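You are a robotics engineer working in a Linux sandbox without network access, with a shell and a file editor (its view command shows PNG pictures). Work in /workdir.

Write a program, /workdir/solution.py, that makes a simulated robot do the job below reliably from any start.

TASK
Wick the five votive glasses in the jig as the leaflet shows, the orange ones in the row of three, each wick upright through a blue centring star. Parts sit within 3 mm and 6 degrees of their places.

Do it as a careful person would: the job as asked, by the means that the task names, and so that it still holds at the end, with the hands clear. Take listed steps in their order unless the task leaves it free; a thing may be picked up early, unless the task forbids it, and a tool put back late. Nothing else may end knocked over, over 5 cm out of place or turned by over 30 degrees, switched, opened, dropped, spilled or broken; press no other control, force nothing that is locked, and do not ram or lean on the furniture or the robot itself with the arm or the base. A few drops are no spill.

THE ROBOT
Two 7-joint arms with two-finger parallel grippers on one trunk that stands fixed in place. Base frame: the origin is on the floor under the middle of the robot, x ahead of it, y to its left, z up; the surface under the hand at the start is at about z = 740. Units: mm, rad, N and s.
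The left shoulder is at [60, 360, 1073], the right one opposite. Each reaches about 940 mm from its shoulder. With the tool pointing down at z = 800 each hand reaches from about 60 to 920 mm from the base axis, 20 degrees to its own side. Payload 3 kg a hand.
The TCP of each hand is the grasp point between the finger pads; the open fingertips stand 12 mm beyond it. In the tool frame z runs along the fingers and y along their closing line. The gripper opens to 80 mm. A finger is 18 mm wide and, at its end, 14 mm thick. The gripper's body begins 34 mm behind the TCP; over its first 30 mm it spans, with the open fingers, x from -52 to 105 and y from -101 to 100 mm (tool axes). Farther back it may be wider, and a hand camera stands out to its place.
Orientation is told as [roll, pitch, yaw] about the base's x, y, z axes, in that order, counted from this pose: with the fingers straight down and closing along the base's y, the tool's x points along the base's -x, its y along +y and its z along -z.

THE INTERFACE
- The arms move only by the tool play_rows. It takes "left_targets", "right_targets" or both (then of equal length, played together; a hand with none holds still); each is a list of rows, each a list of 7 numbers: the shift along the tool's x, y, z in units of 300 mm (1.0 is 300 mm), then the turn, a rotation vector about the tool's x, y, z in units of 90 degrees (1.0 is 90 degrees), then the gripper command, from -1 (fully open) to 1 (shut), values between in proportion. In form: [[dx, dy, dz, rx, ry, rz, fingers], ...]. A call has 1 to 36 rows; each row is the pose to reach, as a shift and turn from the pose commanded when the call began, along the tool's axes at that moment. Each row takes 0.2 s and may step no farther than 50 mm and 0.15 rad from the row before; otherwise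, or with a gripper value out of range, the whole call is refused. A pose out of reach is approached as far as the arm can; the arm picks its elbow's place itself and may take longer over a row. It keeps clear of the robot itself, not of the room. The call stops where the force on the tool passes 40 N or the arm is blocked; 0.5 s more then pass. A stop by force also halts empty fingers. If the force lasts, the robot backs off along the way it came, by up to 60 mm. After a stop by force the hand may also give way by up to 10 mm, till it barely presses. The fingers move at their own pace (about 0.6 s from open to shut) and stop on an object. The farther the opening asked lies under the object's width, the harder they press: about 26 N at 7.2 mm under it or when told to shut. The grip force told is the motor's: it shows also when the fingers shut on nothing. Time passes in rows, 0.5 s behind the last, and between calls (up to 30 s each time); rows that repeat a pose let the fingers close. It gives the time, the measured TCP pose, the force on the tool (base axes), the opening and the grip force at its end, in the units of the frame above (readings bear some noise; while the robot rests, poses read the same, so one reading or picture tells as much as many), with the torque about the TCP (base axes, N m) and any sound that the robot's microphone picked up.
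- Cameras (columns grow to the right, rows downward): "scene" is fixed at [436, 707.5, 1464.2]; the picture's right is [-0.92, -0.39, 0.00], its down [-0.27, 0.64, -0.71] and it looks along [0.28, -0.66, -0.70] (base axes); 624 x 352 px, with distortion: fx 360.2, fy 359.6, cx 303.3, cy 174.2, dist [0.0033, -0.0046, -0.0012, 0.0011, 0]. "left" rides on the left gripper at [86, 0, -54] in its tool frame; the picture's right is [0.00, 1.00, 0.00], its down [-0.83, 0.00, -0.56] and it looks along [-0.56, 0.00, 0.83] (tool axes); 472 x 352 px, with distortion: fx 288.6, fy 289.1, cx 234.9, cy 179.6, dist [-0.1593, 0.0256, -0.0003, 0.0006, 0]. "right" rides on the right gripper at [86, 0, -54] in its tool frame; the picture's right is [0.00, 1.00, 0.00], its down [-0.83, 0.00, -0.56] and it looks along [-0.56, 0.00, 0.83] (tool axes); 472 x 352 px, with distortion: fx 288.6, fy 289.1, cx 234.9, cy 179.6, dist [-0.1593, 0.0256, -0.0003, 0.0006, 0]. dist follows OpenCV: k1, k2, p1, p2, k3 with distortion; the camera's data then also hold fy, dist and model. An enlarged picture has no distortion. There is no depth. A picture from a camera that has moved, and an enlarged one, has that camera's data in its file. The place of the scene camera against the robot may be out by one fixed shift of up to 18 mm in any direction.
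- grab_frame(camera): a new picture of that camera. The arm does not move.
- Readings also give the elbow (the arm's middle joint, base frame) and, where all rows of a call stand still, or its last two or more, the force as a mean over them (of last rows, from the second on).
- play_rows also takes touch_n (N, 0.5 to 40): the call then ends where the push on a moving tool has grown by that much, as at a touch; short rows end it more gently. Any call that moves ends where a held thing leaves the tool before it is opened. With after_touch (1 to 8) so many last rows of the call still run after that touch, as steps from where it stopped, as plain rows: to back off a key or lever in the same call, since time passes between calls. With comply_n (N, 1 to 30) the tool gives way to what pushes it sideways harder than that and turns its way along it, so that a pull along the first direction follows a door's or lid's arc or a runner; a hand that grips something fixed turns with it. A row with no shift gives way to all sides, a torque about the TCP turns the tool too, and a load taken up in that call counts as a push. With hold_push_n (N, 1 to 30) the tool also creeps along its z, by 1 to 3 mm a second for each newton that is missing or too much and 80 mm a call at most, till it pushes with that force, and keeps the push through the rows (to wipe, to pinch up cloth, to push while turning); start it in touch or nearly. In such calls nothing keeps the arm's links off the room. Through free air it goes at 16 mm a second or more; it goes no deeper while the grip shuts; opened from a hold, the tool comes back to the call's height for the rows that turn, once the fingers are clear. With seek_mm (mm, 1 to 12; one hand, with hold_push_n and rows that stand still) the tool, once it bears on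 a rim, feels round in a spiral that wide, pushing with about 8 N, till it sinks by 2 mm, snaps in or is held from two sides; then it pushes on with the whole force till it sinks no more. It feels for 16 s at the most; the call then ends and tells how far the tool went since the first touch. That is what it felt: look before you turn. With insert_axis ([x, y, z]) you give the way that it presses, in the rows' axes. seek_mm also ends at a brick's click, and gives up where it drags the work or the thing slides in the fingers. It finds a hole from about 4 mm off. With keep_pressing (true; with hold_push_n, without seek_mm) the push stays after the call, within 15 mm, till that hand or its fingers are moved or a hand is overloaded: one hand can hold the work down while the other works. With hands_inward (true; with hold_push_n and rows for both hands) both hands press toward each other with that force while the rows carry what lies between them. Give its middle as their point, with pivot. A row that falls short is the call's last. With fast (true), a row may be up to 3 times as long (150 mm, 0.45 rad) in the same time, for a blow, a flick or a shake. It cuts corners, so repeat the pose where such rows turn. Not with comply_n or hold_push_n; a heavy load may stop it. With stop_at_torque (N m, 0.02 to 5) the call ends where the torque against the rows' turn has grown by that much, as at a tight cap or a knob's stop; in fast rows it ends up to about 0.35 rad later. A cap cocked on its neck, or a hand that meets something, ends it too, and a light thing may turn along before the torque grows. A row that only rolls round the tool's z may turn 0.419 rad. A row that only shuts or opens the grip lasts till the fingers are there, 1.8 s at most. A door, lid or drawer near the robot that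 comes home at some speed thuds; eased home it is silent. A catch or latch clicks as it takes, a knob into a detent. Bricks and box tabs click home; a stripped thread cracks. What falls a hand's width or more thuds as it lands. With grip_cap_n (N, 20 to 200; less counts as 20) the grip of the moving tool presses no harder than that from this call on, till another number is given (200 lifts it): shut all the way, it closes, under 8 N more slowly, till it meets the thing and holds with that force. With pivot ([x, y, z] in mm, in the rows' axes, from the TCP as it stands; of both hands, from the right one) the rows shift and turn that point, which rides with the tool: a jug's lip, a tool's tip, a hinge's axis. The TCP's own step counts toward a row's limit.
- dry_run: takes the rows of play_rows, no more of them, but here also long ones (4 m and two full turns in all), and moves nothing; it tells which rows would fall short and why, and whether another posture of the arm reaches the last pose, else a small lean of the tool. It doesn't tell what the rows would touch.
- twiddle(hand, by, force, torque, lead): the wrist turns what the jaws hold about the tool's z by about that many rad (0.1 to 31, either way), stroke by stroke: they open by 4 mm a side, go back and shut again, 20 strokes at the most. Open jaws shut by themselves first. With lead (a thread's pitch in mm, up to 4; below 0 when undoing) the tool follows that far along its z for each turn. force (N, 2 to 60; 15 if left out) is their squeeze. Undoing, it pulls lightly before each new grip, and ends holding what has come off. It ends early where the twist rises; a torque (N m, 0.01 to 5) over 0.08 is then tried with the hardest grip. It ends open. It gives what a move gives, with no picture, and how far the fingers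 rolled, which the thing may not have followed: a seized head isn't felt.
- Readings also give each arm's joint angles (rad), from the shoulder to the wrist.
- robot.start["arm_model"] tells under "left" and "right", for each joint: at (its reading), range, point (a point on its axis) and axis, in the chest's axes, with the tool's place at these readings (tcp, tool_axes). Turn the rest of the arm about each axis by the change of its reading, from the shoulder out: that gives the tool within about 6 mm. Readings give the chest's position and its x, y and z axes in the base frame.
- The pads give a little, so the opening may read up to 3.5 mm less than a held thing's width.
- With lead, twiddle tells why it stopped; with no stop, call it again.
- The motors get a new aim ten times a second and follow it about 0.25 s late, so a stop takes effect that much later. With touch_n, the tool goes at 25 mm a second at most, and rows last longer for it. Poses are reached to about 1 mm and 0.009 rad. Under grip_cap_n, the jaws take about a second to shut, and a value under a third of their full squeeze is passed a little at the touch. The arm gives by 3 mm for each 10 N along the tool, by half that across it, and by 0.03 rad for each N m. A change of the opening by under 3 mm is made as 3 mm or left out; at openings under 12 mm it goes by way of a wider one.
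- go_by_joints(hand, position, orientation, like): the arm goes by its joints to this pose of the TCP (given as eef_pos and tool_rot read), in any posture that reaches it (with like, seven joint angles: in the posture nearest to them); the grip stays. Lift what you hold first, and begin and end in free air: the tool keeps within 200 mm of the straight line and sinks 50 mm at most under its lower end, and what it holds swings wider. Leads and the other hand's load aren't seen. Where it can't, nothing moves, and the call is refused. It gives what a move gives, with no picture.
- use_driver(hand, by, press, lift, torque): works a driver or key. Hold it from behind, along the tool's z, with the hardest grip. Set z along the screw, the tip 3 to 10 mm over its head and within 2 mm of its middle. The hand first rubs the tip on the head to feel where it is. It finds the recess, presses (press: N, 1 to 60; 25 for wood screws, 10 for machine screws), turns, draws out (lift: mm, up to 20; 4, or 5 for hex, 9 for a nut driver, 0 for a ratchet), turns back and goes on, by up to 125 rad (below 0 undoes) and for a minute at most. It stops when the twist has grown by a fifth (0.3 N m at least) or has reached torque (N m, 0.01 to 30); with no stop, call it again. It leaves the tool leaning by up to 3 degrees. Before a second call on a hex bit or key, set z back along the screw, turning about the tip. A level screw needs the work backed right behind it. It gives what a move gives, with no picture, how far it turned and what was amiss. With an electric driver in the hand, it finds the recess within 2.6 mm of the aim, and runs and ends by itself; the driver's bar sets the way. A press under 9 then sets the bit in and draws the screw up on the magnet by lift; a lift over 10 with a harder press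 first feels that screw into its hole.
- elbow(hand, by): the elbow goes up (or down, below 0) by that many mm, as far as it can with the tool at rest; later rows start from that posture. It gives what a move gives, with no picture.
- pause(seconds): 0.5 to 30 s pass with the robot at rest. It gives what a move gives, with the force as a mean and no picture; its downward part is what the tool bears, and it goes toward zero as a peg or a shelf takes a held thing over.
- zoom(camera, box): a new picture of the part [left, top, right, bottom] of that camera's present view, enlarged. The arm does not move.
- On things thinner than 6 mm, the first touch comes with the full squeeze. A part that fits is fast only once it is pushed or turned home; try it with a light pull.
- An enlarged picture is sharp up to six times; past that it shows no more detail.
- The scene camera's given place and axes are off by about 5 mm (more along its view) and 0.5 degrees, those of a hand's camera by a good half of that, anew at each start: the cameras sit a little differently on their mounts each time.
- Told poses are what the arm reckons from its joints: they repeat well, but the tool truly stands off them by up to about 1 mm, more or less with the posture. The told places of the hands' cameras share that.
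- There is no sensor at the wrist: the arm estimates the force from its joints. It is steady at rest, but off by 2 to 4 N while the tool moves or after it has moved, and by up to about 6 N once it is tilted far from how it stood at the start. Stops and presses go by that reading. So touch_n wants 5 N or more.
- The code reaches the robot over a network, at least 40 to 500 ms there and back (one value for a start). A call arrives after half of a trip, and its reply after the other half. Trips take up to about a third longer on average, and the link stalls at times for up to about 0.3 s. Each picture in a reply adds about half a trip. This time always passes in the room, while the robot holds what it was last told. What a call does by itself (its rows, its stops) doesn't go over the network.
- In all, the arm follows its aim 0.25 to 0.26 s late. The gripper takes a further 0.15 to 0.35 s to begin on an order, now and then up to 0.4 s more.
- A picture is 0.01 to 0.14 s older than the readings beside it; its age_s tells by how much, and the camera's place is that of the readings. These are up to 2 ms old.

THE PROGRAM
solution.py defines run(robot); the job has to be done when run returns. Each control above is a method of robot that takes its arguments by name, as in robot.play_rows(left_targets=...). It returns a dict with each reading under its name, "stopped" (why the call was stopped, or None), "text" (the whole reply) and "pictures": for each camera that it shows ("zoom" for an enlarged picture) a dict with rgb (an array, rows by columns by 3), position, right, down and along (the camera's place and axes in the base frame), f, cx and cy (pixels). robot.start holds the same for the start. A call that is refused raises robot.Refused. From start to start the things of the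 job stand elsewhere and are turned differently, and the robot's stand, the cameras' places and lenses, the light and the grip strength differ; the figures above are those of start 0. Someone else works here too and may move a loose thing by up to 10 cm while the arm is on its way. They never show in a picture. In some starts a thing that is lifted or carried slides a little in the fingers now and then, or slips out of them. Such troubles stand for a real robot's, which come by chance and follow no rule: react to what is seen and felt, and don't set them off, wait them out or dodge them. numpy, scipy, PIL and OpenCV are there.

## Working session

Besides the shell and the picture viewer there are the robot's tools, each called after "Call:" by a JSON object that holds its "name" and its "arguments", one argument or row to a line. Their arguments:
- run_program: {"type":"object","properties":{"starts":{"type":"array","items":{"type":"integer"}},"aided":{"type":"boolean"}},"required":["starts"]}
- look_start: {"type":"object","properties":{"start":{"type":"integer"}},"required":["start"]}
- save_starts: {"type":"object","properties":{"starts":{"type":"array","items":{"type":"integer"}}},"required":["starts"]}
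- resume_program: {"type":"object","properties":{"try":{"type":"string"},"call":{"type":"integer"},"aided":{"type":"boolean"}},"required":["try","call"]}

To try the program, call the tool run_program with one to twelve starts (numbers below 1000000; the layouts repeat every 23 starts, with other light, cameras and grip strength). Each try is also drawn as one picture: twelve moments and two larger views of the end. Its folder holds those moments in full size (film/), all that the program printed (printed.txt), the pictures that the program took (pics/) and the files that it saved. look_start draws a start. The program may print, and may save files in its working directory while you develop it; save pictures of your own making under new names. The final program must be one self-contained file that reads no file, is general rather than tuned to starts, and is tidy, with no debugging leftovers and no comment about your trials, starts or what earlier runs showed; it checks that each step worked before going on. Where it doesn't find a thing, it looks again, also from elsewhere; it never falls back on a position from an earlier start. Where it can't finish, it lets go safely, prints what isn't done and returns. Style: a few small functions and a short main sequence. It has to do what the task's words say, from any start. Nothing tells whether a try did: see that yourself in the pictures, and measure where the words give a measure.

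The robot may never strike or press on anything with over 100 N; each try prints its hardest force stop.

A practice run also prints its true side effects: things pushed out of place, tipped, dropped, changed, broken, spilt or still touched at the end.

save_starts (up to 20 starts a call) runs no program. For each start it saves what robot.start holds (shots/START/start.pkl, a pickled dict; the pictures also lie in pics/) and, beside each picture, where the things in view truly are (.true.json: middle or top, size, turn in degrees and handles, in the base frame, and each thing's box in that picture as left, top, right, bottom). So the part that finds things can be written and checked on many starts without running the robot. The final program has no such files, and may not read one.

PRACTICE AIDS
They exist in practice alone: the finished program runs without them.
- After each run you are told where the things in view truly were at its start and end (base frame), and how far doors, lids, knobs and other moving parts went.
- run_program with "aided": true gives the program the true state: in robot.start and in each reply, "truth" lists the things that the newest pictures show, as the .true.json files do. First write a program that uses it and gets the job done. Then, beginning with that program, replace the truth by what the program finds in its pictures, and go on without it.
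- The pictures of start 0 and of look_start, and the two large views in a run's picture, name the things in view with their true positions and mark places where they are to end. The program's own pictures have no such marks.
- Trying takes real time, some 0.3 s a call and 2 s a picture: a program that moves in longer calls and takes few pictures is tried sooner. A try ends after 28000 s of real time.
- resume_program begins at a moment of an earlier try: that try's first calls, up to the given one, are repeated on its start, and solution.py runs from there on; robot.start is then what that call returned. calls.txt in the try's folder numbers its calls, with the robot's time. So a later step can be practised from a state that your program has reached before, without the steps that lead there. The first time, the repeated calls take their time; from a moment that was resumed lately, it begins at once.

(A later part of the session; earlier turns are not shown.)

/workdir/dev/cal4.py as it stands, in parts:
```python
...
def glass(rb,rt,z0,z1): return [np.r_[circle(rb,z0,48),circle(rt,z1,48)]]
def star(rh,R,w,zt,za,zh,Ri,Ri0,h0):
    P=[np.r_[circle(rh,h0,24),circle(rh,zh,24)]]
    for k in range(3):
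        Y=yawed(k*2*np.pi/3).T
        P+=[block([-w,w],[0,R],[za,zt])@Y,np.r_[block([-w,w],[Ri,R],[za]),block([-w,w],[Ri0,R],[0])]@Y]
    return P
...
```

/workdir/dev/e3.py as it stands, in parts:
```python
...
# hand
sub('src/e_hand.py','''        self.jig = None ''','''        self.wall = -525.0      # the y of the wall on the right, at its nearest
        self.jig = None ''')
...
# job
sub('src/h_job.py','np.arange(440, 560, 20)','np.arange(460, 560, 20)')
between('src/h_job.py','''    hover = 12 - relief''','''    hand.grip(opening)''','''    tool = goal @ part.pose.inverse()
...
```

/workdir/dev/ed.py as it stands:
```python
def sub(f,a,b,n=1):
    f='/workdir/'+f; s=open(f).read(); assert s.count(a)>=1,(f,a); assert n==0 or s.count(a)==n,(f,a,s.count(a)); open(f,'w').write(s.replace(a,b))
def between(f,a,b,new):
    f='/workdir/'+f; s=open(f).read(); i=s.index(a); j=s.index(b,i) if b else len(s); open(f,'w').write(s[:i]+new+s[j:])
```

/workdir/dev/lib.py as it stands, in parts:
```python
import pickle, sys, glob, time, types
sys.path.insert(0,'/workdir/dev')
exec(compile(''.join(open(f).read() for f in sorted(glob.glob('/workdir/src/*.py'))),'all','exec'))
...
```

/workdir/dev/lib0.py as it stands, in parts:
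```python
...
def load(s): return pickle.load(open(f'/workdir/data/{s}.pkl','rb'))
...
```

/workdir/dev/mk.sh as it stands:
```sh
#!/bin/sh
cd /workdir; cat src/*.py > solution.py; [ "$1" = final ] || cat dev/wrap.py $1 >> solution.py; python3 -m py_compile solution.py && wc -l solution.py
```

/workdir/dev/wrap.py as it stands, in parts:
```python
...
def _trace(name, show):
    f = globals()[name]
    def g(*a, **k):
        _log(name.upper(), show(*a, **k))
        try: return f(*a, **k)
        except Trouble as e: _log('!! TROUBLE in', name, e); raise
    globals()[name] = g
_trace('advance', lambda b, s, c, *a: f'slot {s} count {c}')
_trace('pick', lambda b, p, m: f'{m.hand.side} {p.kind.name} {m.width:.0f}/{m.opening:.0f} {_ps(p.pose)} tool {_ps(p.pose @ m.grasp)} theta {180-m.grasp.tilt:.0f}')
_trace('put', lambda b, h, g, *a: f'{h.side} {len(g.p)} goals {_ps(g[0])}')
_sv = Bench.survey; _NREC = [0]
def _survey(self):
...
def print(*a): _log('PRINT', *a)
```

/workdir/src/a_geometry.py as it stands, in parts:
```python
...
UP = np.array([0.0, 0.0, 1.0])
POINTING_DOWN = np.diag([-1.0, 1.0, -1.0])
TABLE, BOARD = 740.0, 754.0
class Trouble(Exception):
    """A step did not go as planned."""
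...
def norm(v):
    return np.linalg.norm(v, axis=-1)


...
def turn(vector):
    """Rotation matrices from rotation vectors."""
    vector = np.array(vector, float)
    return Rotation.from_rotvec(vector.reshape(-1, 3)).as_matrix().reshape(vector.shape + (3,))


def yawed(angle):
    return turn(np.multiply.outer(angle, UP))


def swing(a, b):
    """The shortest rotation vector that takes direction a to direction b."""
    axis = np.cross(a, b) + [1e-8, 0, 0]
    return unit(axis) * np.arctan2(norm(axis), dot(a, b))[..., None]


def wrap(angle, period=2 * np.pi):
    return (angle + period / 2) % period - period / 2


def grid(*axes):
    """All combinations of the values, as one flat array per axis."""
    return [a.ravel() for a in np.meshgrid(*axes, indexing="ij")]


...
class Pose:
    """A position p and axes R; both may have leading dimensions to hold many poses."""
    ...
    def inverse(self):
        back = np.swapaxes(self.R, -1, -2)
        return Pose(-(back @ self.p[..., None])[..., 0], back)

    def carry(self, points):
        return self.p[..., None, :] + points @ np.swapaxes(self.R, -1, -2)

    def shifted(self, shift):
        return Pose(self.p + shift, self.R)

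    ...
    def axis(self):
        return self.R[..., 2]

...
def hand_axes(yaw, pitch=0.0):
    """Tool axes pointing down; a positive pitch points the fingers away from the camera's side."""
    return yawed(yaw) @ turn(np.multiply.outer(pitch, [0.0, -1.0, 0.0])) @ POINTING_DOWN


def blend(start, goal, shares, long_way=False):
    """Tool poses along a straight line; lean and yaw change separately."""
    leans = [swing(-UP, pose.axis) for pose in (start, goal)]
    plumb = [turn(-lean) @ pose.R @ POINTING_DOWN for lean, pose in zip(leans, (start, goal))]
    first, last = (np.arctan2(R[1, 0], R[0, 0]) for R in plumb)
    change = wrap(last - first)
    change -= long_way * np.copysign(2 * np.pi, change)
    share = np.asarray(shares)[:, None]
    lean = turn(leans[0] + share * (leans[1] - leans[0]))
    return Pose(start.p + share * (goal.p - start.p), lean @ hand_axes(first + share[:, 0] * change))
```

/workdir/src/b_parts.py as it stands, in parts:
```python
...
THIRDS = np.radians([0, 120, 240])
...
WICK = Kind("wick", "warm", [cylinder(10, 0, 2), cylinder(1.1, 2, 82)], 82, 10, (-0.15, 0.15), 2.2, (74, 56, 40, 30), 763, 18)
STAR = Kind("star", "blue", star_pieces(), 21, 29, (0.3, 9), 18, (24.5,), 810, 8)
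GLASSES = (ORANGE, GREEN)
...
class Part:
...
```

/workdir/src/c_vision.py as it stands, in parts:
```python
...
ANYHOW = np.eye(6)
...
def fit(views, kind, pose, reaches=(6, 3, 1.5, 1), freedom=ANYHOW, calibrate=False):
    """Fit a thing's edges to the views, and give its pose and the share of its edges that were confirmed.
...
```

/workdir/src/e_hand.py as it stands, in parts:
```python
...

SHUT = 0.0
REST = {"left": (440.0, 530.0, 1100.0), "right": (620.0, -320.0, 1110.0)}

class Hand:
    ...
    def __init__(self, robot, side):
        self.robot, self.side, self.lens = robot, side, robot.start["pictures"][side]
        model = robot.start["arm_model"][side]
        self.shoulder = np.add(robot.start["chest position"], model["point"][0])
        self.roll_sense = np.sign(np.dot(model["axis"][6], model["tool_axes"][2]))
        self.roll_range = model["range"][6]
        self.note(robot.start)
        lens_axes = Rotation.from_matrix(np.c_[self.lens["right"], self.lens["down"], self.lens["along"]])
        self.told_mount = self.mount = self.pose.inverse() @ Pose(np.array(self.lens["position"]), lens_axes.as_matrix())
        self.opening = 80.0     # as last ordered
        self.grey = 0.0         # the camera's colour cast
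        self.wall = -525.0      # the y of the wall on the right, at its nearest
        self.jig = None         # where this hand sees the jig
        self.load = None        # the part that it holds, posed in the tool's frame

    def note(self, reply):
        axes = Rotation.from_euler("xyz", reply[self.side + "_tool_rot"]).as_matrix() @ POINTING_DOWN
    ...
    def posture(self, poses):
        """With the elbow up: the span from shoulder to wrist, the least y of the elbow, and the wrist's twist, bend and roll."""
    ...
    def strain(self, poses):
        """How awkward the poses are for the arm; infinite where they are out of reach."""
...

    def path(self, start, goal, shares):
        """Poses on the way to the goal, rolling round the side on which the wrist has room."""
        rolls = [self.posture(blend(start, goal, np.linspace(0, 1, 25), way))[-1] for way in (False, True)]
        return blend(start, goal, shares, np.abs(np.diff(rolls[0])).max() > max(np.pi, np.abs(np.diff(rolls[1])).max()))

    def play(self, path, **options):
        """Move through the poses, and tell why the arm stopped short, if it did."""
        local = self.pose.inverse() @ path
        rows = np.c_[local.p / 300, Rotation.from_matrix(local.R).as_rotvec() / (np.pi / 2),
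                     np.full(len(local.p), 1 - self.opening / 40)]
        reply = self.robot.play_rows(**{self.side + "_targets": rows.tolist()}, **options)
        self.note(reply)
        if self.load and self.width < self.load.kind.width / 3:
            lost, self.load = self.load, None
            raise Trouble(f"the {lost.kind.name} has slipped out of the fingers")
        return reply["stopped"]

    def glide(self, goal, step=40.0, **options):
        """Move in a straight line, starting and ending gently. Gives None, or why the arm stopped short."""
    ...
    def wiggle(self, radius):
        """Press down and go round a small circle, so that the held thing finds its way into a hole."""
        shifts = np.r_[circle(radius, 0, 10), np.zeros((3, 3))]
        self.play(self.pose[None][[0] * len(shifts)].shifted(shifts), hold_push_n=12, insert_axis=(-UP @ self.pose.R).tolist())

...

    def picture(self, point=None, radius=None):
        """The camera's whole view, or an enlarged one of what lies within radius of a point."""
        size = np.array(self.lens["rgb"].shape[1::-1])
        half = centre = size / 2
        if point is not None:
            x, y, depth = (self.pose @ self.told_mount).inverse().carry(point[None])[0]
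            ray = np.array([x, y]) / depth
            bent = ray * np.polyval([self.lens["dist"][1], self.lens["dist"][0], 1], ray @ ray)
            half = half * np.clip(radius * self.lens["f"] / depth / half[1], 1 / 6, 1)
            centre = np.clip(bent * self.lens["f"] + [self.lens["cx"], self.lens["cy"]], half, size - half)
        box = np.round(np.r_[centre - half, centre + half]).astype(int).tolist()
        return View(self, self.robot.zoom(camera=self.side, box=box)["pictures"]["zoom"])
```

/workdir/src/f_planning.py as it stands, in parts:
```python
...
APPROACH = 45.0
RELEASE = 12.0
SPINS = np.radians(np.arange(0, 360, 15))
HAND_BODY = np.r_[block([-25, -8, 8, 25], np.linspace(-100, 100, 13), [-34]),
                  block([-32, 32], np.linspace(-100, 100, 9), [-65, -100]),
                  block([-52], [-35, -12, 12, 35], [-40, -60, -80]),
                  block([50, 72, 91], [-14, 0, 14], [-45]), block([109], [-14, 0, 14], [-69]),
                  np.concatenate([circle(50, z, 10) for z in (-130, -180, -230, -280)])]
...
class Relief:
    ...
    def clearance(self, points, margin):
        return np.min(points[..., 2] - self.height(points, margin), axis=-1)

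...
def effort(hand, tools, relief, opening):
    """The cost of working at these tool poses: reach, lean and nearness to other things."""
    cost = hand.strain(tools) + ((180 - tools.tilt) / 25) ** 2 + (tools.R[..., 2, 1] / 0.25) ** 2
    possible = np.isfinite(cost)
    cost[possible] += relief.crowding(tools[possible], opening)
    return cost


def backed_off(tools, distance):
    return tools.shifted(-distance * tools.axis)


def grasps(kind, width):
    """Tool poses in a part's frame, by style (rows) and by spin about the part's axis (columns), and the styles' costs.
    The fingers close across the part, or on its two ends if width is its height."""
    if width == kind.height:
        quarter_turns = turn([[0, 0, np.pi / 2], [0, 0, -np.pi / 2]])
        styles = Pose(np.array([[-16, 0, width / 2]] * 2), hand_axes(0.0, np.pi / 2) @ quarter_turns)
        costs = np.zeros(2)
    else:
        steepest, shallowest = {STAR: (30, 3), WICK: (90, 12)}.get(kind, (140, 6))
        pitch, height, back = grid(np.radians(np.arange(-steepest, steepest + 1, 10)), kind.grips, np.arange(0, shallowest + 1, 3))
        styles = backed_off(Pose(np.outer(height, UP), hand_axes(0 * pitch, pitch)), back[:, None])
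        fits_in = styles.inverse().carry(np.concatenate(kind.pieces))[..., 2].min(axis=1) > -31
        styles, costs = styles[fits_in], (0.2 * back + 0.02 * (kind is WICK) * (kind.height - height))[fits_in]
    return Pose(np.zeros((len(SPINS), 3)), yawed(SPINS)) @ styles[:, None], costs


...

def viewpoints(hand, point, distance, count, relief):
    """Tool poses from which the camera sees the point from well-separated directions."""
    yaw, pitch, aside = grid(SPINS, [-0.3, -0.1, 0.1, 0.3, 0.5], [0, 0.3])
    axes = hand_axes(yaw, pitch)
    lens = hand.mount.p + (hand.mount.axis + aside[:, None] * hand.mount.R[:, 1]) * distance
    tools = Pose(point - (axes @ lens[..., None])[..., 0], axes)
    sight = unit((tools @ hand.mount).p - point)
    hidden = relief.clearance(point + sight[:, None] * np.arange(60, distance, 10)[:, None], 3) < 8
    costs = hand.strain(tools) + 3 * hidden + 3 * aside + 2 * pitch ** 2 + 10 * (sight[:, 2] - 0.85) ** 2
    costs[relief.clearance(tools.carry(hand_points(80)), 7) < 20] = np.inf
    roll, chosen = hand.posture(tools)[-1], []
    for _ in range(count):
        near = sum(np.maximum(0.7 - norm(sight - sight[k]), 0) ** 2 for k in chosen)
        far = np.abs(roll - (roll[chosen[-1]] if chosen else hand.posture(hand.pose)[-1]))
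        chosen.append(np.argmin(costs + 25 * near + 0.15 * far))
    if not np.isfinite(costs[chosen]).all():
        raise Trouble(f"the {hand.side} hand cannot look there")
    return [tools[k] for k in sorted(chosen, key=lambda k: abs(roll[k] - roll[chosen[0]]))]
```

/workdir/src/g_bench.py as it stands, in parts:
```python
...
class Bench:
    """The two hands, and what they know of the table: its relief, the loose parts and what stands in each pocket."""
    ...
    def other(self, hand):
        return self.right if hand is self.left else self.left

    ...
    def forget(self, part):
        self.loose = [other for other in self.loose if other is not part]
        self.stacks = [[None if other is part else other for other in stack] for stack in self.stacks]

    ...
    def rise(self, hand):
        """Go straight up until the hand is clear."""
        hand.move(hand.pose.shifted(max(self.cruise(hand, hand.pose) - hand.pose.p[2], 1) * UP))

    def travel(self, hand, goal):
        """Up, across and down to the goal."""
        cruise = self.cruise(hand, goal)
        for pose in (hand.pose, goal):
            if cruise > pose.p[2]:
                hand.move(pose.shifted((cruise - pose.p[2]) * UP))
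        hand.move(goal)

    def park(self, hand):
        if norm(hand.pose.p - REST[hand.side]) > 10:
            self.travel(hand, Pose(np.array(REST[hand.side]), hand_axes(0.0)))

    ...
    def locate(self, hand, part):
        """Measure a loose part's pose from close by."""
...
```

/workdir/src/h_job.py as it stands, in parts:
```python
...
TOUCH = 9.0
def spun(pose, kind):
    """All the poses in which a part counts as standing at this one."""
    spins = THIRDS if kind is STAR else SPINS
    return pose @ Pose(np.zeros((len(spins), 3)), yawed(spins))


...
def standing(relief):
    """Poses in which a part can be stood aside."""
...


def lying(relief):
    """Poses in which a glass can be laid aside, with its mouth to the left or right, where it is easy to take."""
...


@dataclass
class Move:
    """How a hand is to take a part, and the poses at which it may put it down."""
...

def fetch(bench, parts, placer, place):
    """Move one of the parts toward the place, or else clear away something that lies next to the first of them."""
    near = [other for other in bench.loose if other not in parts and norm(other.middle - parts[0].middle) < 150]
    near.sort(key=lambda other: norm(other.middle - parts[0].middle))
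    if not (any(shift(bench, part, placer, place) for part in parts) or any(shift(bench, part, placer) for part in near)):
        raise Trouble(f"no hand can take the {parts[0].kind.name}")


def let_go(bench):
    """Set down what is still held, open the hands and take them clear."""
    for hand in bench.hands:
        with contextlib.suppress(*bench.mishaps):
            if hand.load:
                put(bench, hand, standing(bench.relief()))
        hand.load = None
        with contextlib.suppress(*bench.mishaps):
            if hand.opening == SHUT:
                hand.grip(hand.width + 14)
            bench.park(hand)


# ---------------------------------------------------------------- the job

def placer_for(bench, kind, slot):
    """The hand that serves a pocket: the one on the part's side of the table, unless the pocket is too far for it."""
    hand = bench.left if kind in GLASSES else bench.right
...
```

View /workdir/start0/pics/000_scene.png

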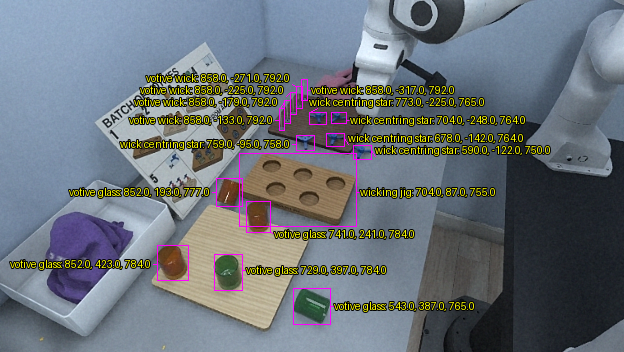

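```bash
cd /workdir; dev/sm 020_start23 170 | cut -c1-190; dev/rg 020_start23 150 184 170
```

```text
[60 129s] PICK left orange glass 50/70 [851.1 217.9 760.2] yaw-88.8 tool [850.2 193.7 783.2] yaw98.7 theta 60
[83 178s] PICK left green glass 50/70 [573.4 385.4 765.1] yaw177.2 tool [529.5 389 770.7] yaw-177.4 theta 70
[91 195s]  play l 5 [529.3, 388.8, 851.2] [-16 -19 3] w 27.2 F [1.0, 1.9, -1.9] STOP stopped in row 5 (left hand): the held thing left the tool; the commanded pose is now
[91 195s] !! TROUBLE in put the left hand stopped short: stopped in row 5 (left hand): the held thing left the tool; the commanded pose is now the measured one
[91 195s] PRINT the left hand stopped short: stopped in row 5 (left hand): the held thing left the tool; the commanded pose is now the measured one
[92 196s] !! TROUBLE in put the green glass has slipped out of the fingers
[124 262s] SEARCH wick [857 -178 792]
[136 295s] PICK left orange glass 50/70 [464.5 270.7 765.9] yaw90.4 tool [464.8 228.7 765.6] yaw90.4 theta 40
[158 339s] PICK left green glass 50/70 [553.7 387.5 765.2] yaw167.1 tool [510.3 398.8 771.3] yaw175.5 theta 60
[168 361s] text: ['left hand out of reach, approached as far as the arm can: row 5 (row 5: joint 5, 6 at its end (1 is at the shoulder); short by 6.0 mm and 0.035 rad)']
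[170 363s] text: ['left hand out of reach, approached as far as the arm can: row 1 (row 1: joint 5, 6 at its end (1 is at the shoulder); short by 4.0 mm and 0.017 rad)']
[171 364s] !! TROUBLE in put the left hand stopped short: out of reach
[171 364s] PRINT the left hand stopped short: out of reach
[174 367s] text: ['left hand out of reach, approached as far as the arm can: row 1 (row 1: joint 5, 6 at its end (1 is at the shoulder); short by 4.0 mm and 0.035 rad)']
[176 370s] text: ['left hand out of reach, approached as far as the arm can: row 1 (row 1: joint 5, 6 at its end (1 is at the shoulder); short by 5.0 mm and 0.035 rad)']
[177 371s] !! TROUBLE in put the left hand stopped short: out of reach
[179 376s] text: ['left hand out of reach, approached as far as the arm can: row 9 (row 9: joint 5, 6 at its end (1 is at the shoulder); short by 30.0 mm and 0.122 rad)']
[211 435s] SEARCH orange glass [454 -64 773]
[229 473s] SEARCH green glass [493 124 771]
[244 512s] PICK left orange glass 50/70 [457.1 -60.6 740.2] yaw-30.6 tool [457.3 -60.8 782.1] yaw44.4 theta 10
[253 534s]  play l 16 [799.9, 53.5, 810.2] [-0 -10 -29] w 49.8 F [-0.5, 0.8, 0.5] {'touch_n': 9.0} STOP stopped in row 14 (left hand): the force on the tool changed by as
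[278 580s] PICK left orange glass 50/70 [741.2 240.2 754.6] yaw164.8 tool [741.2 240.2 796.6] yaw119.8 theta 0
[284 592s]  play l 4 [741.4, 240.5, 851.6] [0 0 -60] w 39.8 F [0.4, 1.3, 0.9] STOP stopped in row 4 (left hand): the held thing left the tool; the commanded pose is now t
[284 592s] !! TROUBLE in put the left hand stopped short: stopped in row 4 (left hand): the held thing left the tool; the commanded pose is now the measured one
[284 592s] PRINT the left hand stopped short: stopped in row 4 (left hand): the held thing left the tool; the commanded pose is now the measured one
[285 594s] !! TROUBLE in put the orange glass has slipped out of the fingers
[329 686s] PICK left orange glass 50/70 [743.1 241.7 754.4] yaw-2.5 tool [743.2 241.7 796.4] yaw132.5 theta 0
[360 745s] PICK left orange glass 50/70 [852.7 422.9 753.9] yaw179.5 tool [852.3 422.9 795.9] yaw179.5 theta 10
[392 809s] PICK left green glass 50/70 [493.2 124.2 740.5] yaw-85.4 tool [493.2 124.1 782.5] yaw109.6 theta 10
[424 869s] PICK left green glass 50/70 [728.7 397.5 754.8] yaw16.7 tool [728.9 397.5 796.8] yaw136.7 theta 0
[457 934s] PICK right wick 2/22 [857.4 -131.2 751 ] yaw-57.0 tool [857.6 -131.5 825 ] yaw-177.1 theta 20
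[483 989s] PICK left wick 2/22 [540.2 240.8 740.3] yaw-55.2 tool [540.4 240.5 814.3] yaw49.8 theta 10
[516 1057s] PICK right wick 2/22 [857.6 -269.4 751.2] yaw-0.9 tool [858.5 -269.4 825.2] yaw179.1 theta 10
[547 1120s] PICK right wick 2/22 [857.7 -315.1 750.8] yaw7.8 tool [858.3 -315 824.8] yaw-172.2 theta 10
[582 1194s] PICK right wick 2/22 [857.3 -222.9 751.1] yaw-8.6 tool [858.5 -223.1 825.1] yaw-143.9 theta 20
[614 1255s] PICK left wick 2/22 [541.2 239.9 739.7] yaw40.3 tool [541.3 240 813.7] yaw115.3 theta 10
[647 1321s] PICK right wick 2/22 [856.9 -177.6 750.9] yaw-107.4 tool [856.8 -177.9 824.9] yaw-167.5 theta 20
[685 1402s] PICK right star 18/38 [589.3 -127.6 739.9] yaw-1.6 tool [588.3 -127 764.4] yaw163.3 theta 10
[715 1464s] PICK left star 18/38 [460.8 41 740.3] yaw120.9 tool [460.7 40.8 764.8] yaw-179.0 theta 10
[723 1483s]  play l 10 [515.0, 43.9, 893.4] [-3 6 -28] w 0.0 F [-1.1, 0.1, -2.9] STOP stopped in row 6 (left hand): the held thing left the tool; the commanded pose is no
[723 1483s] text: ['heard: thud', 'stopped in row 6 (left hand): the held thing left the tool; the commanded pose is now the measured one']
[723 1483s] !! TROUBLE in put the star has slipped out of the fingers
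[723 1483s] PRINT the star has slipped out of the fingers
[769 1585s] PICK right star 18/38 [681.1 -138.6 753.9] yaw124.5 tool [680.4 -138.8 778.4] yaw-130.5 theta 0
[796 1642s] PICK left star 18/38 [500.7 181.3 739.5] yaw45.7 tool [500.1 181.2 764 ] yaw15.7 theta 10
[827 1707s] PICK right star 18/38 [708 -246.1 754.1] yaw-16.1 tool [707.5 -245.8 778.5] yaw-60.9 theta 10
[858 1766s] PICK right star 18/38 [766.5 -223.6 754.8] yaw30.1 tool [766.9 -224.3 779.3] yaw-119.9 theta 0
[893 1836s] PICK right star 18/38 [761.2 -103 750.1] yaw25.8 tool [758.1 -96 773.4] yaw-64.1 theta 10
[902 1856s]  play r 8 [460.0, 240.6, 769.2] [0 -10 90] w 16.0 F [0.6, 2.2, 2.0] {'touch_n': 9.0} STOP stopped in row 8 (right hand): the force on the tool changed by as m
[923 1898s] PICK left star 18/38 [460.8 242 739.9] yaw-0.5 tool [461.1 241.9 764.4] yaw134.5 theta 10
[947 1944s] PRINT no hand can take the star
[979 2011s] PRINT no hand can take the star
[1009 2075s] PRINT no hand can take the star
[1011 2080s] CRASH Traceback (most recent call last):
 if _NREC[0] > _MAXREC: raise RuntimeError('too many recoveries')
RuntimeError: too many recoveries
[1011 2080s] PRINT CRASH any recoveries')
RuntimeError: too many recoveries
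[1011 2080s] END cpu 166 min elbow -376.1
[150 326s]  play l 8 [501.1, 197.6, 870.4] [-9 -14 -139] w 79.9 q [0.4 0.2 -0 2.3 0.2 0.9 -2.3] 
[151 328s]  play l 7 [537.9, 417.9, 907.3] [0 6 -120] w 79.9 q [0.2 0.1 -0.3 2.5 -0.1 0.5 -2.1] 
[153 331s]  play l 8 [518.8, 412.1, 907.0] [0 4 -75] w 79.9 q [0.2 0 -0.3 2.5 -0.1 0.6 -1.3] 
[154 334s]  play l 8 [499.6, 408.2, 907.6] [0 6 -30] w 79.9 q [0.2 0 -0.3 2.5 -0.1 0.7 -0.5] 
[156 337s]  play l 8 [504.8, 388.9, 907.7] [0 4 15] w 79.9 q [0.2 0 -0.3 2.5 0 0.7 0.2] 
[157 339s]  play l 8 [510.4, 370.3, 907.7] [0 6 60] w 79.9 q [0.2 0 -0.3 2.5 0.2 0.7 0.9] 
[158 339s] PICK left green glass 50/70 [553.7 387.5 765.2] ax[-97.4 22.3 2.3] yaw167.1 tool [510.3 398.8 771.3] ax[41.9 -32.6 -84.8] yaw175.5 theta 60
[159 343s]  play l 7 [500.6, 392.7, 868.8] [-16 -5 26] w 70.0 q [0.2 0.1 -0.2 2.6 0.8 0.3 -0.4] 
[160 345s]  play l 7 [492.0, 413.3, 829.8] [-17 -27 -5] w 70.0 q [0.1 0.2 -0.2 2.6 1.7 0.4 -1.9] 
[161 346s]  play l 3 [491.4, 413.5, 809.3] [-17 -27 -5] w 70.0 q [0.1 0.3 -0.2 2.6 1.8 0.4 -2 ] 
[163 350s]  play l 4 [510.1, 398.1, 771.5] [-17 -28 -4] w 70.0 q [0.1 0.4 -0.2 2.5 1.9 0.5 -2.1] {'touch_n': 9.0} 
[164 352s]  play l 3 [510.0, 398.4, 771.6] [-17 -28 -4] w 49.3 q [0.1 0.4 -0.2 2.5 1.9 0.5 -2.1] 
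[164 352s] PUT left 144 goals [460 240 740] ax[0 0 100] yaw0.0
[165 354s]  play l 4 [509.8, 398.5, 831.7] [-17 -28 -4] w 49.3 q [0.1 0.2 -0.2 2.5 1.7 0.4 -1.8] 
[166 357s]  play l 12 [483.5, 237.5, 832.0] [32 2 -64] w 49.3 q [1.4 0.6 -0.7 2.3 2.4 -0.2 -2.8] 
[167 359s]  go_b l 0 [483.3, 237.3, 831.8] [32 2 -64] w 49.3 q [1.3 0.6 -0.6 2.4 2 -0.3 -2.4] 
[168 361s]  play l 12 [472.6, 170.3, 831.6] [33 28 -79] w 49.3 q [1.5 0.9 -0.8 2 2.9 -0.6 -3.5] 
[168 361s] text: ['left hand out of reach, approached as far as the arm can: row 5 (row 5: joint 5, 6 at its end (1 is at the shoulder); short by 6.0 mm and 0.035 rad)']
[169 362s]  go_b l 0 [472.8, 170.7, 831.4] [33 28 -79] w 49.3 q [1.5 0.9 -0.8 2 2.9 -0.6 -3.5] 
[170 363s]  play l 9 [472.4, 168.5, 831.0] [33 29 -80] w 49.3 q [1.5 0.9 -0.8 2 2.8 -0.6 -3.5] 
[170 363s] text: ['left hand out of reach, approached as far as the arm can: row 1 (row 1: joint 5, 6 at its end (1 is at the shoulder); short by 4.0 mm and 0.017 rad)']
[171 364s]  go_b l 0 [472.5, 168.4, 831.1] [33 29 -80] w 49.3 q [1.5 0.9 -0.8 2 2.8 -0.6 -3.5] 
[171 364s] !! TROUBLE in put the left hand stopped short: out of reach
[171 364s] PRINT the left hand stopped short: out of reach
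[171 364s] PUT left 144 goals [460 240 740] ax[0 0 100] yaw0.0
[172 365s]  play l 3 [472.2, 168.7, 831.9] [33 29 -80] w 49.3 q [1.5 0.9 -0.8 2 2.8 -0.6 -3.5] 
[173 366s]  go_b l 0 [472.2, 168.8, 831.8] [33 29 -80] w 49.3 q [1.5 0.9 -0.8 2 2.8 -0.6 -3.5] 
[174 367s]  play l 9 [471.3, 168.1, 831.6] [33 29 -81] w 49.3 q [1.5 0.9 -0.8 2 2.8 -0.6 -3.5] 
[174 367s] text: ['left hand out of reach, approached as far as the arm can: row 1 (row 1: joint 5, 6 at its end (1 is at the shoulder); short by 4.0 mm and 0.035 rad)']
[175 368s]  go_b l 0 [471.3, 168.2, 831.4] [33 29 -81] w 49.3 q [1.5 0.9 -0.8 2 2.8 -0.6 -3.5] 
[176 370s]  play l 8 [471.3, 167.4, 831.1] [33 30 -81] w 49.3 q [1.5 0.9 -0.8 2 2.8 -0.6 -3.5] 
[176 370s] text: ['left hand out of reach, approached as far as the arm can: row 1 (row 1: joint 5, 6 at its end (1 is at the shoulder); short by 5.0 mm and 0.035 rad)']
[177 371s]  go_b l 0 [471.2, 167.3, 831.1] [33 30 -81] w 49.3 q [1.5 0.9 -0.8 2 2.8 -0.6 -3.5] 
[177 371s] !! TROUBLE in put the left hand stopped short: out of reach
[178 373s]  play l 3 [471.3, 167.3, 831.1] [33 30 -81] w 63.3 q [1.5 0.9 -0.8 2 2.8 -0.6 -3.5] 
[179 376s]  play l 9 [456.0, 338.0, 955.8] [23 1 -48] w 63.3 q [1.4 0.2 -1.1 2.3 2.8 -0.6 -3.5] 
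[179 376s] text: ['left hand out of reach, approached as far as the arm can: row 9 (row 9: joint 5, 6 at its end (1 is at the shoulder); short by 30.0 mm and 0.122 rad)']
[180 381s]  go_b l 0 [456.1, 337.8, 956.1] [23 1 -47] w 63.3 q [-0.9 -0.8 1.3 2.8 0.9 0.6 -1.2] 
[180 381s] SURVEY
[181 384s]  play l 12 [618.6, 49.8, 1119.5] [0 20 0] w 79.9 q [-2 -0.9 1.9 1.1 0.8 2 0.1] 
[182 389s]  go_b l 0 [618.3, 49.6, 1119.1] [0 19 0] w 79.9 q [0.4 0.5 0 1.2 0.1 1.7 0.5] 
[184 392s]  play l 8 [560.9, 251.1, 1120.9] [-0 20 -0] w 79.9 q [0.3 0.1 -0.1 1.8 0.1 1.6 0.2] 
```

```bash
cd /workdir; cat dev/fk.py; python3 - <<'E'
import pickle
s=pickle.load(open('/workdir/shots/0/start.pkl','rb')) if __import__('os').path.exists('/workdir/shots/0/start.pkl') else None
import glob; print(glob.glob('/workdir/shots/*')[:30])
if s: 
    for k,v in s['arm_model']['left'].items(): print(k,v)
E
```

```text
from lib import *
S=pickle.load(open('/workdir/shots/3/start.pkl','rb'))
def fk(side,q,S=S):
    m=S['arm_model'][side]; T=Pose(np.zeros(3),np.eye(3)); pts=[]
    for i in range(7):
        p=np.array(m['point'][i]); R=turn(np.array(m['axis'][i])*(q[i]-m['at'][i]))
        pts.append(T.carry(p[None])[0]+S['chest position'])
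        T=T@Pose(p-R@p,R)
    tool=T@Pose(np.array(m['tcp']),np.array(m['tool_axes']).T)
    return np.array(pts),tool.shifted(np.array(S['chest position']))
if __name__=='__main__':
    for q in ([0.9,-0.4,-0.5,2.7,-0.8,1.,0.2],[-1.7,0.3,2.1,2.3,-0.4,0.9,-0.8],[-0.5,-0.6,0.3,2.6,0.2,1.1,-0.3],[-0.4,0.1,0.6,1.8,0,1.6,.2],[0.1,-0.6,-0.2,2.6,-0.1,1.1,0]):
        P,t=fk('right',q); print(q,'elbow',P[3].round(0),'wrist',P[5].round(0),'tcp',t.p.round(0))
    print(S['arm_model']['right']['range'])
['/workdir/shots/3', '/workdir/shots/8', '/workdir/shots/5', '/workdir/shots/17', '/workdir/shots/9', '/workdir/shots/2', '/workdir/shots/11', '/workdir/shots/13', '/workdir/shots/6', '/workdir/shots/14', '/workdir/shots/19', '/workdir/shots/7', '/workdir/shots/0', '/workdir/shots/10', '/workdir/shots/18', '/workdir/shots/15', '/workdir/shots/12', '/workdir/shots/16', '/workdir/shots/4', '/workdir/shots/1']
at [0.38467, -0.0391, 0.11956, 2.11604, 0.00524, 1.06552, 0.50161]
range [[-2.86234, 2.86234], [-1.72788, 1.72788], [-2.86234, 2.86234], [0.10472, 3.03687], [-2.86234, 2.86234], [-0.57596, 3.12414], [-3.64774, 2.07694]]
point [[60.0, 360.0, 0.0], [60.0, 360.0, 0.0], [48.5, 364.6, 315.8], [120.7, 324.8, 319.0], [450.0, 143.7, 204.9], [450.0, 143.7, 204.9], [527.1, 101.4, 97.8]]
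axis [[0.0, 0.0, -1.0], [0.3753, 0.9269, 0.0], [0.0363, -0.0147, -0.9992], [0.4831, 0.8755, 0.0047], [-0.7668, 0.4205, 0.485], [0.4809, 0.8768, 0.0], [0.0008, -0.0005, 1.0]]
slides [False, False, False, False, False, False, False]
tcp [527.0, 101.5, -2.2]
tool_axes [[-1.0, 0.0, 0.0008], [0.0, 1.0, 0.0005], [-0.0008, 0.0005, -1.0]]
```

```bash
cd /workdir; cp -r src /tmp/src_020; cat > /tmp/e.py <<'E'
import sys; sys.path.insert(0,'/workdir/dev')
from ed import *
between('src/a_geometry.py','def blend(',None,'''def blend(start, goal, shares, long_way=False, by_plumb=False):
    """Tool poses along a straight line; lean and yaw change separately. With by_plumb, the tool points down halfway."""
    leans = [swing(-UP, pose.axis) for pose in (start, goal)]
    plumb = [turn(-lean) @ pose.R @ POINTING_DOWN for lean, pose in zip(leans, (start, goal))]
    first, last = (np.arctan2(R[1, 0], R[0, 0]) for R in plumb)
    change = wrap(last - first)
    change -= long_way * np.copysign(2 * np.pi, change)
    share = np.asarray(shares)[:, None]
    lean = (leans[0] + share * (leans[1] - leans[0])) * (1 - by_plumb * np.sin(np.pi * share))
    return Pose(start.p + share * (goal.p - start.p), turn(lean) @ hand_axes(first + share[:, 0] * change))
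''')
between('src/e_hand.py','    def path(','    def play(','''    def path(self, start, goal, shares):
        """Poses on the way to the goal, turning so that the wrist neither runs out of roll nor bends over backward."""
        def cost(way):
            _, _, twist, bend, roll = self.posture(blend(start, goal, np.linspace(0, 1, 25), *way))
            return np.abs(np.diff(roll)).sum() + 20 * (twist.max() > 2.3 or bend.min() < 0.2) + 4 * way[1]

        ways = itertools.product((False, True), (False, norm(goal.axis - start.axis) > 0.3))
        return blend(start, goal, shares, *min(ways, key=cost))

''')
sub('src/e_hand.py','if self.load and self.width < self.load.kind.width / 3:','if self.load and (self.width < EMPTY or "left the tool" in str(reply["stopped"])):')
sub('src/e_hand.py','SHUT = 0.0\n','SHUT, EMPTY = 0.0, 0.75\n')
sub('src/e_hand.py','''posed in the tool's frame
''','''posed in the tool's frame
        self.source = None      # where that part was taken from
''')
between('src/f_planning.py','def grasps(','def viewpoints(','''class Grip:
    """A way of holding a part: tool poses in its frame, by style (rows) and by spin about its axis (columns)."""

    def __init__(self, width, slack, styles, costs=0.0, spins=SPINS):
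        self.width, self.opening, self.costs = width, width + slack, np.reshape(costs, (-1, 1))
        self.poses = Pose(np.zeros((len(spins), 3)), yawed(spins)) @ styles[:, None]


def waist_grip(kind, slack):
    """The fingers close across the part's axis."""
    steepest, shallowest = {STAR: (40, 3), WICK: (90, 12)}.get(kind, (140, 6))
    pitch, height, back = grid(np.radians(np.arange(-steepest, steepest + 1, 10)), kind.grips, np.arange(0, shallowest + 1, 3))
    styles = backed_off(Pose(np.outer(height, UP), hand_axes(0 * pitch, pitch)), back[:, None])
    fits_in = styles.inverse().carry(np.concatenate(kind.pieces))[..., 2].min(axis=1) > -31
    costs = 0.2 * back + 0.02 * (kind is WICK) * (kind.height - height)
    return Grip(kind.width, slack, styles[fits_in], costs[fits_in])


def end_grip(glass):
    """The fingers close on a glass's foot and rim."""
    axes = hand_axes(0.0, np.pi / 2) @ yawed([np.pi / 2, -np.pi / 2])
    return Grip(glass.height, 14, Pose(np.array([[-16, 0, glass.height / 2]] * 2), axes))


def arm_grip():
    """The fingers close on one arm of a star from underneath, and leave its hub free for the other hand."""
    pitch, side = grid(np.radians(np.arange(-20, 71, 10)), [np.pi / 2, -np.pi / 2])
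    styles = backed_off(Pose(np.array([0, 21, 8.5]), turn(np.outer(pitch, [1, 0, 0])) @ yawed(side)), 6)
    return Grip(8, 14, styles[styles.carry(HAND_BODY)[..., 2].max(axis=1) < 40], spins=THIRDS)


def best_grasp(hand, part, grip, goals, relief):
    """The cheapest grasp with which the hand can take the part and put it at one of the goals; None if there is none."""
    tools = part.pose @ grip.poses
    costs = grip.costs + effort(hand, tools, relief, grip.opening) + 0.2 * hand.strain(tools.shifted(100 * UP))
    costs += 0.3 * effort(hand, backed_off(tools, APPROACH), relief, grip.opening)
    if part.kind is not STAR:
        costs[costs > costs.min(axis=1, keepdims=True)] = np.inf
    best = (np.inf, None)
    for index in zip(*np.unravel_index(np.argsort(costs, axis=None), costs.shape)):
        if costs[index] >= best[0]:
            break
        cost = costs[index] + np.min(effort(hand, goals @ grip.poses[index], relief, grip.width + RELEASE))
        best = min(best, (cost, grip.poses[index]), key=lambda b: b[0])
    return best[1]


''')
between('src/h_job.py','@dataclass\nclass Move','def fetch(','''def held_out(hand):
    """Poses in which a hand can hold a star out to the other one."""
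    axes = turn([np.radians(75 if hand.side == "left" else -75), 0, 0]) @ yawed(SPINS)
    return Pose(np.tile([520.0, 50.0, 1000.0], (len(SPINS), 1)), axes)


@dataclass
class Move:
    """How a hand is to take a part, and the poses to which it may bring it."""
    hand: Hand
    grip: Grip
    grasp: Pose
    goals: Pose = None


def plan(bench, part, placer, place):
    """The best next move for a part: to its place, or else aside, upright if that can be done; None if no hand can take it."""
    kind, relief, hands = part.kind, bench.relief(without=part), (placer, bench.other(placer))
    choices = [(placer, spun(place, kind))] if place and part.pose.tilt < 35 else []
    choices += [(hand, standing(relief)) for hand in hands]
    choices += [(hand, lying(relief)) for hand in hands if kind in GLASSES]
    grips = [waist_grip(kind, 20), waist_grip(kind, 10)] + ([end_grip(kind)] if kind in GLASSES else [])
    ways = list(itertools.product(grips, choices)) + [(arm_grip(), (hand, held_out(hand))) for hand in hands if kind is STAR]
    for grip, (hand, goals) in ways:
        grasp = best_grasp(hand, part, grip, goals, relief)
        if grasp:
            return Move(hand, grip, grasp, goals)


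def pick(bench, part, move):
    hand, kind, tool = move.hand, part.kind, part.pose @ move.grasp
    hand.opening = move.grip.opening
    bench.travel(hand, backed_off(tool, APPROACH))
    if fit([hand.picture(part.middle, 62)], kind, part.pose, (3, 1.5), ANYHOW[:2])[1] < 0.3:
        raise Trouble(f"the {kind.name} has been moved")
    hand.move(tool, touch_n=TOUCH)
    hand.grip(SHUT)
    if not max(move.grip.width - 5.5, EMPTY) < hand.width < move.grip.width + 2.5:
        raise Trouble(f"the fingers missed the {kind.name}")
    bench.forget(part)
    hand.load, hand.source = Part(kind, move.grasp.inverse()), part.pose


def handiest(bench, hand, goals):
    """The goal that suits the way in which the hand holds its load, and the tool's pose for it."""
    tools = goals @ hand.load.pose.inverse()
    costs = effort(hand, tools, bench.relief(), hand.width + RELEASE)
    if not np.isfinite(costs).any():
        raise Trouble(f"there is no room for the {hand.load.kind.name}")
    return goals[np.argmin(costs)], tools[np.argmin(costs)]


def put(bench, hand, goals):
    """Carry the held part to the handiest of the goals, lower it until it bears, and let go."""
    part, (goal, tool) = hand.load, handiest(bench, hand, goals)
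    hover = 12 + part.kind.sag - bench.relief().clearance(goal.carry(np.concatenate(part.kind.pieces)), 1)
    bench.travel(hand, tool.shifted(hover * UP))
    hand.glide(tool.shifted(-UP), 4, touch_n=TOUCH)
    into_pocket = part.kind in GLASSES and goal.p[2] > TABLE + 10 and goal.tilt < 5
    for radius in (1, 2, 3):
        if into_pocket and hand.pose.p[2] > tool.p[2] + 3:
            hand.wiggle(radius)
    if hand.pose.p[2] > tool.p[2] + part.kind.sag + 2:
        raise Trouble(f"the {part.kind.name} did not go down all the way")
    hand.release()
    bench.loose.append(Part(part.kind, goal))
    bench.rise(hand)


def hand_over(bench, giver, goals):
    """Hold a star out by its arm; the other hand takes it by the hub, closing the same way, and stands it aside."""
    taker, (star, tool) = bench.other(giver), handiest(bench, giver, goals)
    bench.travel(giver, tool)
    grip = Grip(STAR.width, 20, Pose(np.outer(STAR.grips, UP), POINTING_DOWN[None]))
    tools = star @ grip.poses[0]
    parallel = np.abs(tools.R[..., 1] @ tool.R[:, 1]) > 0.99
    pick(bench, Part(STAR, star), Move(taker, grip, grip.poses[0, np.argmin(np.where(parallel, taker.strain(tools), np.inf))]))
    giver.release()
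    giver.move(giver.pose.shifted(-APPROACH * star.axis), touch_n=TOUCH)
    bench.park(giver)
    put(bench, taker, standing(bench.relief()))


def shift(bench, part, placer, place=None):
    """Move a part one step: to its place if that can be done at once, else aside. False if no hand can take it."""
    move = plan(bench, part, placer, place)
    for _ in bench.hands:
        if move and move.hand is not part.seen_by:
            bench.locate(move.hand, part)
            move = plan(bench, part, placer, place)
    if move:
        pick(bench, part, move)
        (put if move.grip.width >= part.kind.width else hand_over)(bench, move.hand, move.goals)
    return bool(move)


''')
between('src/h_job.py','def let_go(','# ---------------------------------------------------------------- the job','''def let_go(bench):
    """Set down what is still held: aside, or where it came from, or at the least right below. Take the open hands clear."""
    for hand in sorted(bench.hands, key=lambda hand: bool(hand.load)):
        for goals in (standing(bench.relief()), hand.source[None]) if hand.load else ():
            with contextlib.suppress(*bench.mishaps):
                if hand.load:
                    put(bench, hand, goals)
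        with contextlib.suppress(*bench.mishaps):
            if hand.load:
                hand.glide(hand.pose.shifted((TABLE - hand.pose.p[2]) * UP), 4, touch_n=TOUCH)
        with contextlib.suppress(*bench.mishaps):
            if hand.opening == SHUT:
                hand.release()
            bench.park(hand)


''')
sub('src/e_hand.py','''    def picture(self''','''    def release(self):
        self.load = None
        self.grip(self.width + RELEASE)

    def picture(self''')
sub('src/f_planning.py','RELEASE = 12.0\n','')
sub('src/e_hand.py','SHUT, EMPTY = 0.0, 0.75\n','SHUT, EMPTY, RELEASE = 0.0, 0.75, 12.0\n')
sub('dev/wrap.py','{m.width:.0f}/{m.opening:.0f}','{m.grip.width:.0f}/{m.grip.opening:.0f}')
sub('dev/wrap.py',"_sv = Bench.survey","_trace('hand_over', lambda b, h, g: h.side)\n_sv = Bench.survey")
E
python3 /tmp/e.py; dev/mk.sh; cat dev/t32.py dev/t26.py dev/t30.py
```

```text
1253 solution.py
from t30 import *
RUNS=['019_start0','019_start24','017_start2','019_start26','019_start27','017_start5','019_start29','017_start7','017_start8','019_start32','017_start10','017_start11','017_start12','019_start13','019_start14','019_start15','019_start16']
def scene(run):
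    r,b=bench_for(run)
    for e in sorted((e for e in r.ev if e['fn']=='recognise' and e['views'][-1]<10 and e['q']>0.3),key=lambda e:-e['q']):
        k=KINDS[e['kind']]; p=Pose(e['p'],e['R']); part=Part(k,p if k is STAR else p.levelled())
        if not any(part.overlaps(o) for o in b.loose) and (k is not WICK or (e['q']>.5 and p.tilt<10)): b.loose.append(part)
    return b
if __name__=='__main__':
  rng=np.random.default_rng(0)
  for run in RUNS:
    b=scene(run)
    for part in b.loose:
        if part.kind is WICK: continue
        p0=part.pose; out=[]; keep=b.loose
        if part.kind is STAR: b.loose=[p for p in keep if p.kind is STAR]
        else: b.loose=[p for p in keep if p.kind not in GLASSES or p is part or p.kind is GREEN]
        for k in range(4):
            part.pose=p0.nudged(rng.normal(size=6)*[.7,.7,.7,.01,.01,.01]); part.pose=part.pose if part.kind is STAR else part.pose.levelled()
            m=plan(b,part,b.right if part.kind is STAR else b.left,None)
            out.append(m and f'{m.hand.side[0]}{m.opening-part.kind.width:.0f}{"L" if m.goals.tilt[0]>45 else "S"}/{180-(part.pose@m.grasp).tilt:.0f}')
        part.pose=p0; b.loose=keep
        if not all(o and '20S' in o for o in out): print(run[4:],part.kind.name,part.middle.round(),round(p0.tilt),out)
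from lib import *
import lib, collections
def surveys(r):
    V=r.D['views']; out=[]
    for i in range(len(V)-9):
        if norm(V[i]['p']-[620,50,1120])<5 and V[i]['side']=='left' and norm(V[i+9]['p']-[620,-30,1100])<5: out.append(i)
    return out
def boards(r,i):
    e=[e for e in r.ev if e['kind']=='board' and e['views'][0]==i]; return sorted([Pose(x['p'],x['R']) for x in e],key=lambda b:b.p[1])
def bench_at(r,i):
    b=Bench.__new__(Bench); b.left,b.right=b.hands=r.H['left'],r.H['right']; b.loose=[]; b.stacks=[[None]*3 for _ in POCKETS]; b.map_ground(boards(r,i)); return b
def truths(V,name):
    T=[]
    for v in V:
        for t in v.truth or []:
            if name in t['name'] and all(norm(np.array(t['centre'])-u['centre'])>3 for u in T): T.append(t)
    return T
if __name__=='__main__':
  for run in sys.argv[1:]:
    r=Run(run)
    for i in surveys(r)[-1:]:
        V=[r.view(j) for j in range(i,i+10)]; b=bench_at(r,i); T=truths(V,'votive wick')
        pts=block(np.arange(340, b.far_edge + 10, 3), np.arange(b.right.wall + 100, 720, 3),[0]); pts[:,2]=Relief(b.ground).height(pts)
        for name,P,axes in (('up',pts+41*UP,[UP]),('ly',pts+6*UP,circle(1,0,24)[:12])):
            t0=time.time(); c=find_stems(V,P,axes); t1=time.time(); out=[]
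            for p in c[:10]:
                pose,q=recognise(showing(V,p.p),WICK,[p,p.nudged([0,0,82,np.pi,0,0])] if name=='ly' else [p]); mid=pose.p+41*pose.axis
                t=near(T,'wick',mid); d=norm(t['centre']-mid)
                out.append(f"{'T' if d<8 else 'o' if d<25 else 'f'}{q:.2f}"+(f"/{pose.tilt-t['tilt']:.0f}" if d<25 else ''))
            print(run[4:],i,name,len(c),f'{t1-t0:.0f}s',' '.join(out),'| truth',[(t['centre'][2],t['tilt']) for t in T] if name=='up' else '')
from t26 import *
import lib
def hand(side):
    S=pickle.load(open('/workdir/shots/0/start.pkl','rb')); return Hand(types.SimpleNamespace(start=S),side)
def bench_for(run,i=0):
    r=Run(run); b=bench_at(r,i); old=b.hands; b.left,b.right=b.hands=[hand('left'),hand('right')]
    for h,o in zip(b.hands,old): h.jig=o.jig; h.mount=o.mount
    b.right.wall=old[1].wall; return r,b
if __name__=='__main__':
    r,b=bench_for('018_start12',58)
    rng=np.random.default_rng(0)
    for k in range(24):
        mid=np.array([rng.uniform(430,780),rng.uniform(-320,400),0]); h=rng.uniform(0,2*np.pi); mid[2]=Relief(b.ground).height(mid)+5.5
        ax=np.array([np.cos(h),np.sin(h),-0.11]); part=Part(WICK,Pose(mid-41*unit(ax),turn(swing(UP,unit(ax)))).levelled()); b.loose=[part]
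        t0=time.time(); m=plan(b,part,b.right,None)
        print(mid.round(),round(np.degrees(h)),m and (m[0].side,m[1],m[2].p.round(),round(180-m[2].tilt),round(180-(part.pose@m[2]).tilt)),f'{time.time()-t0:.1f}s')
```

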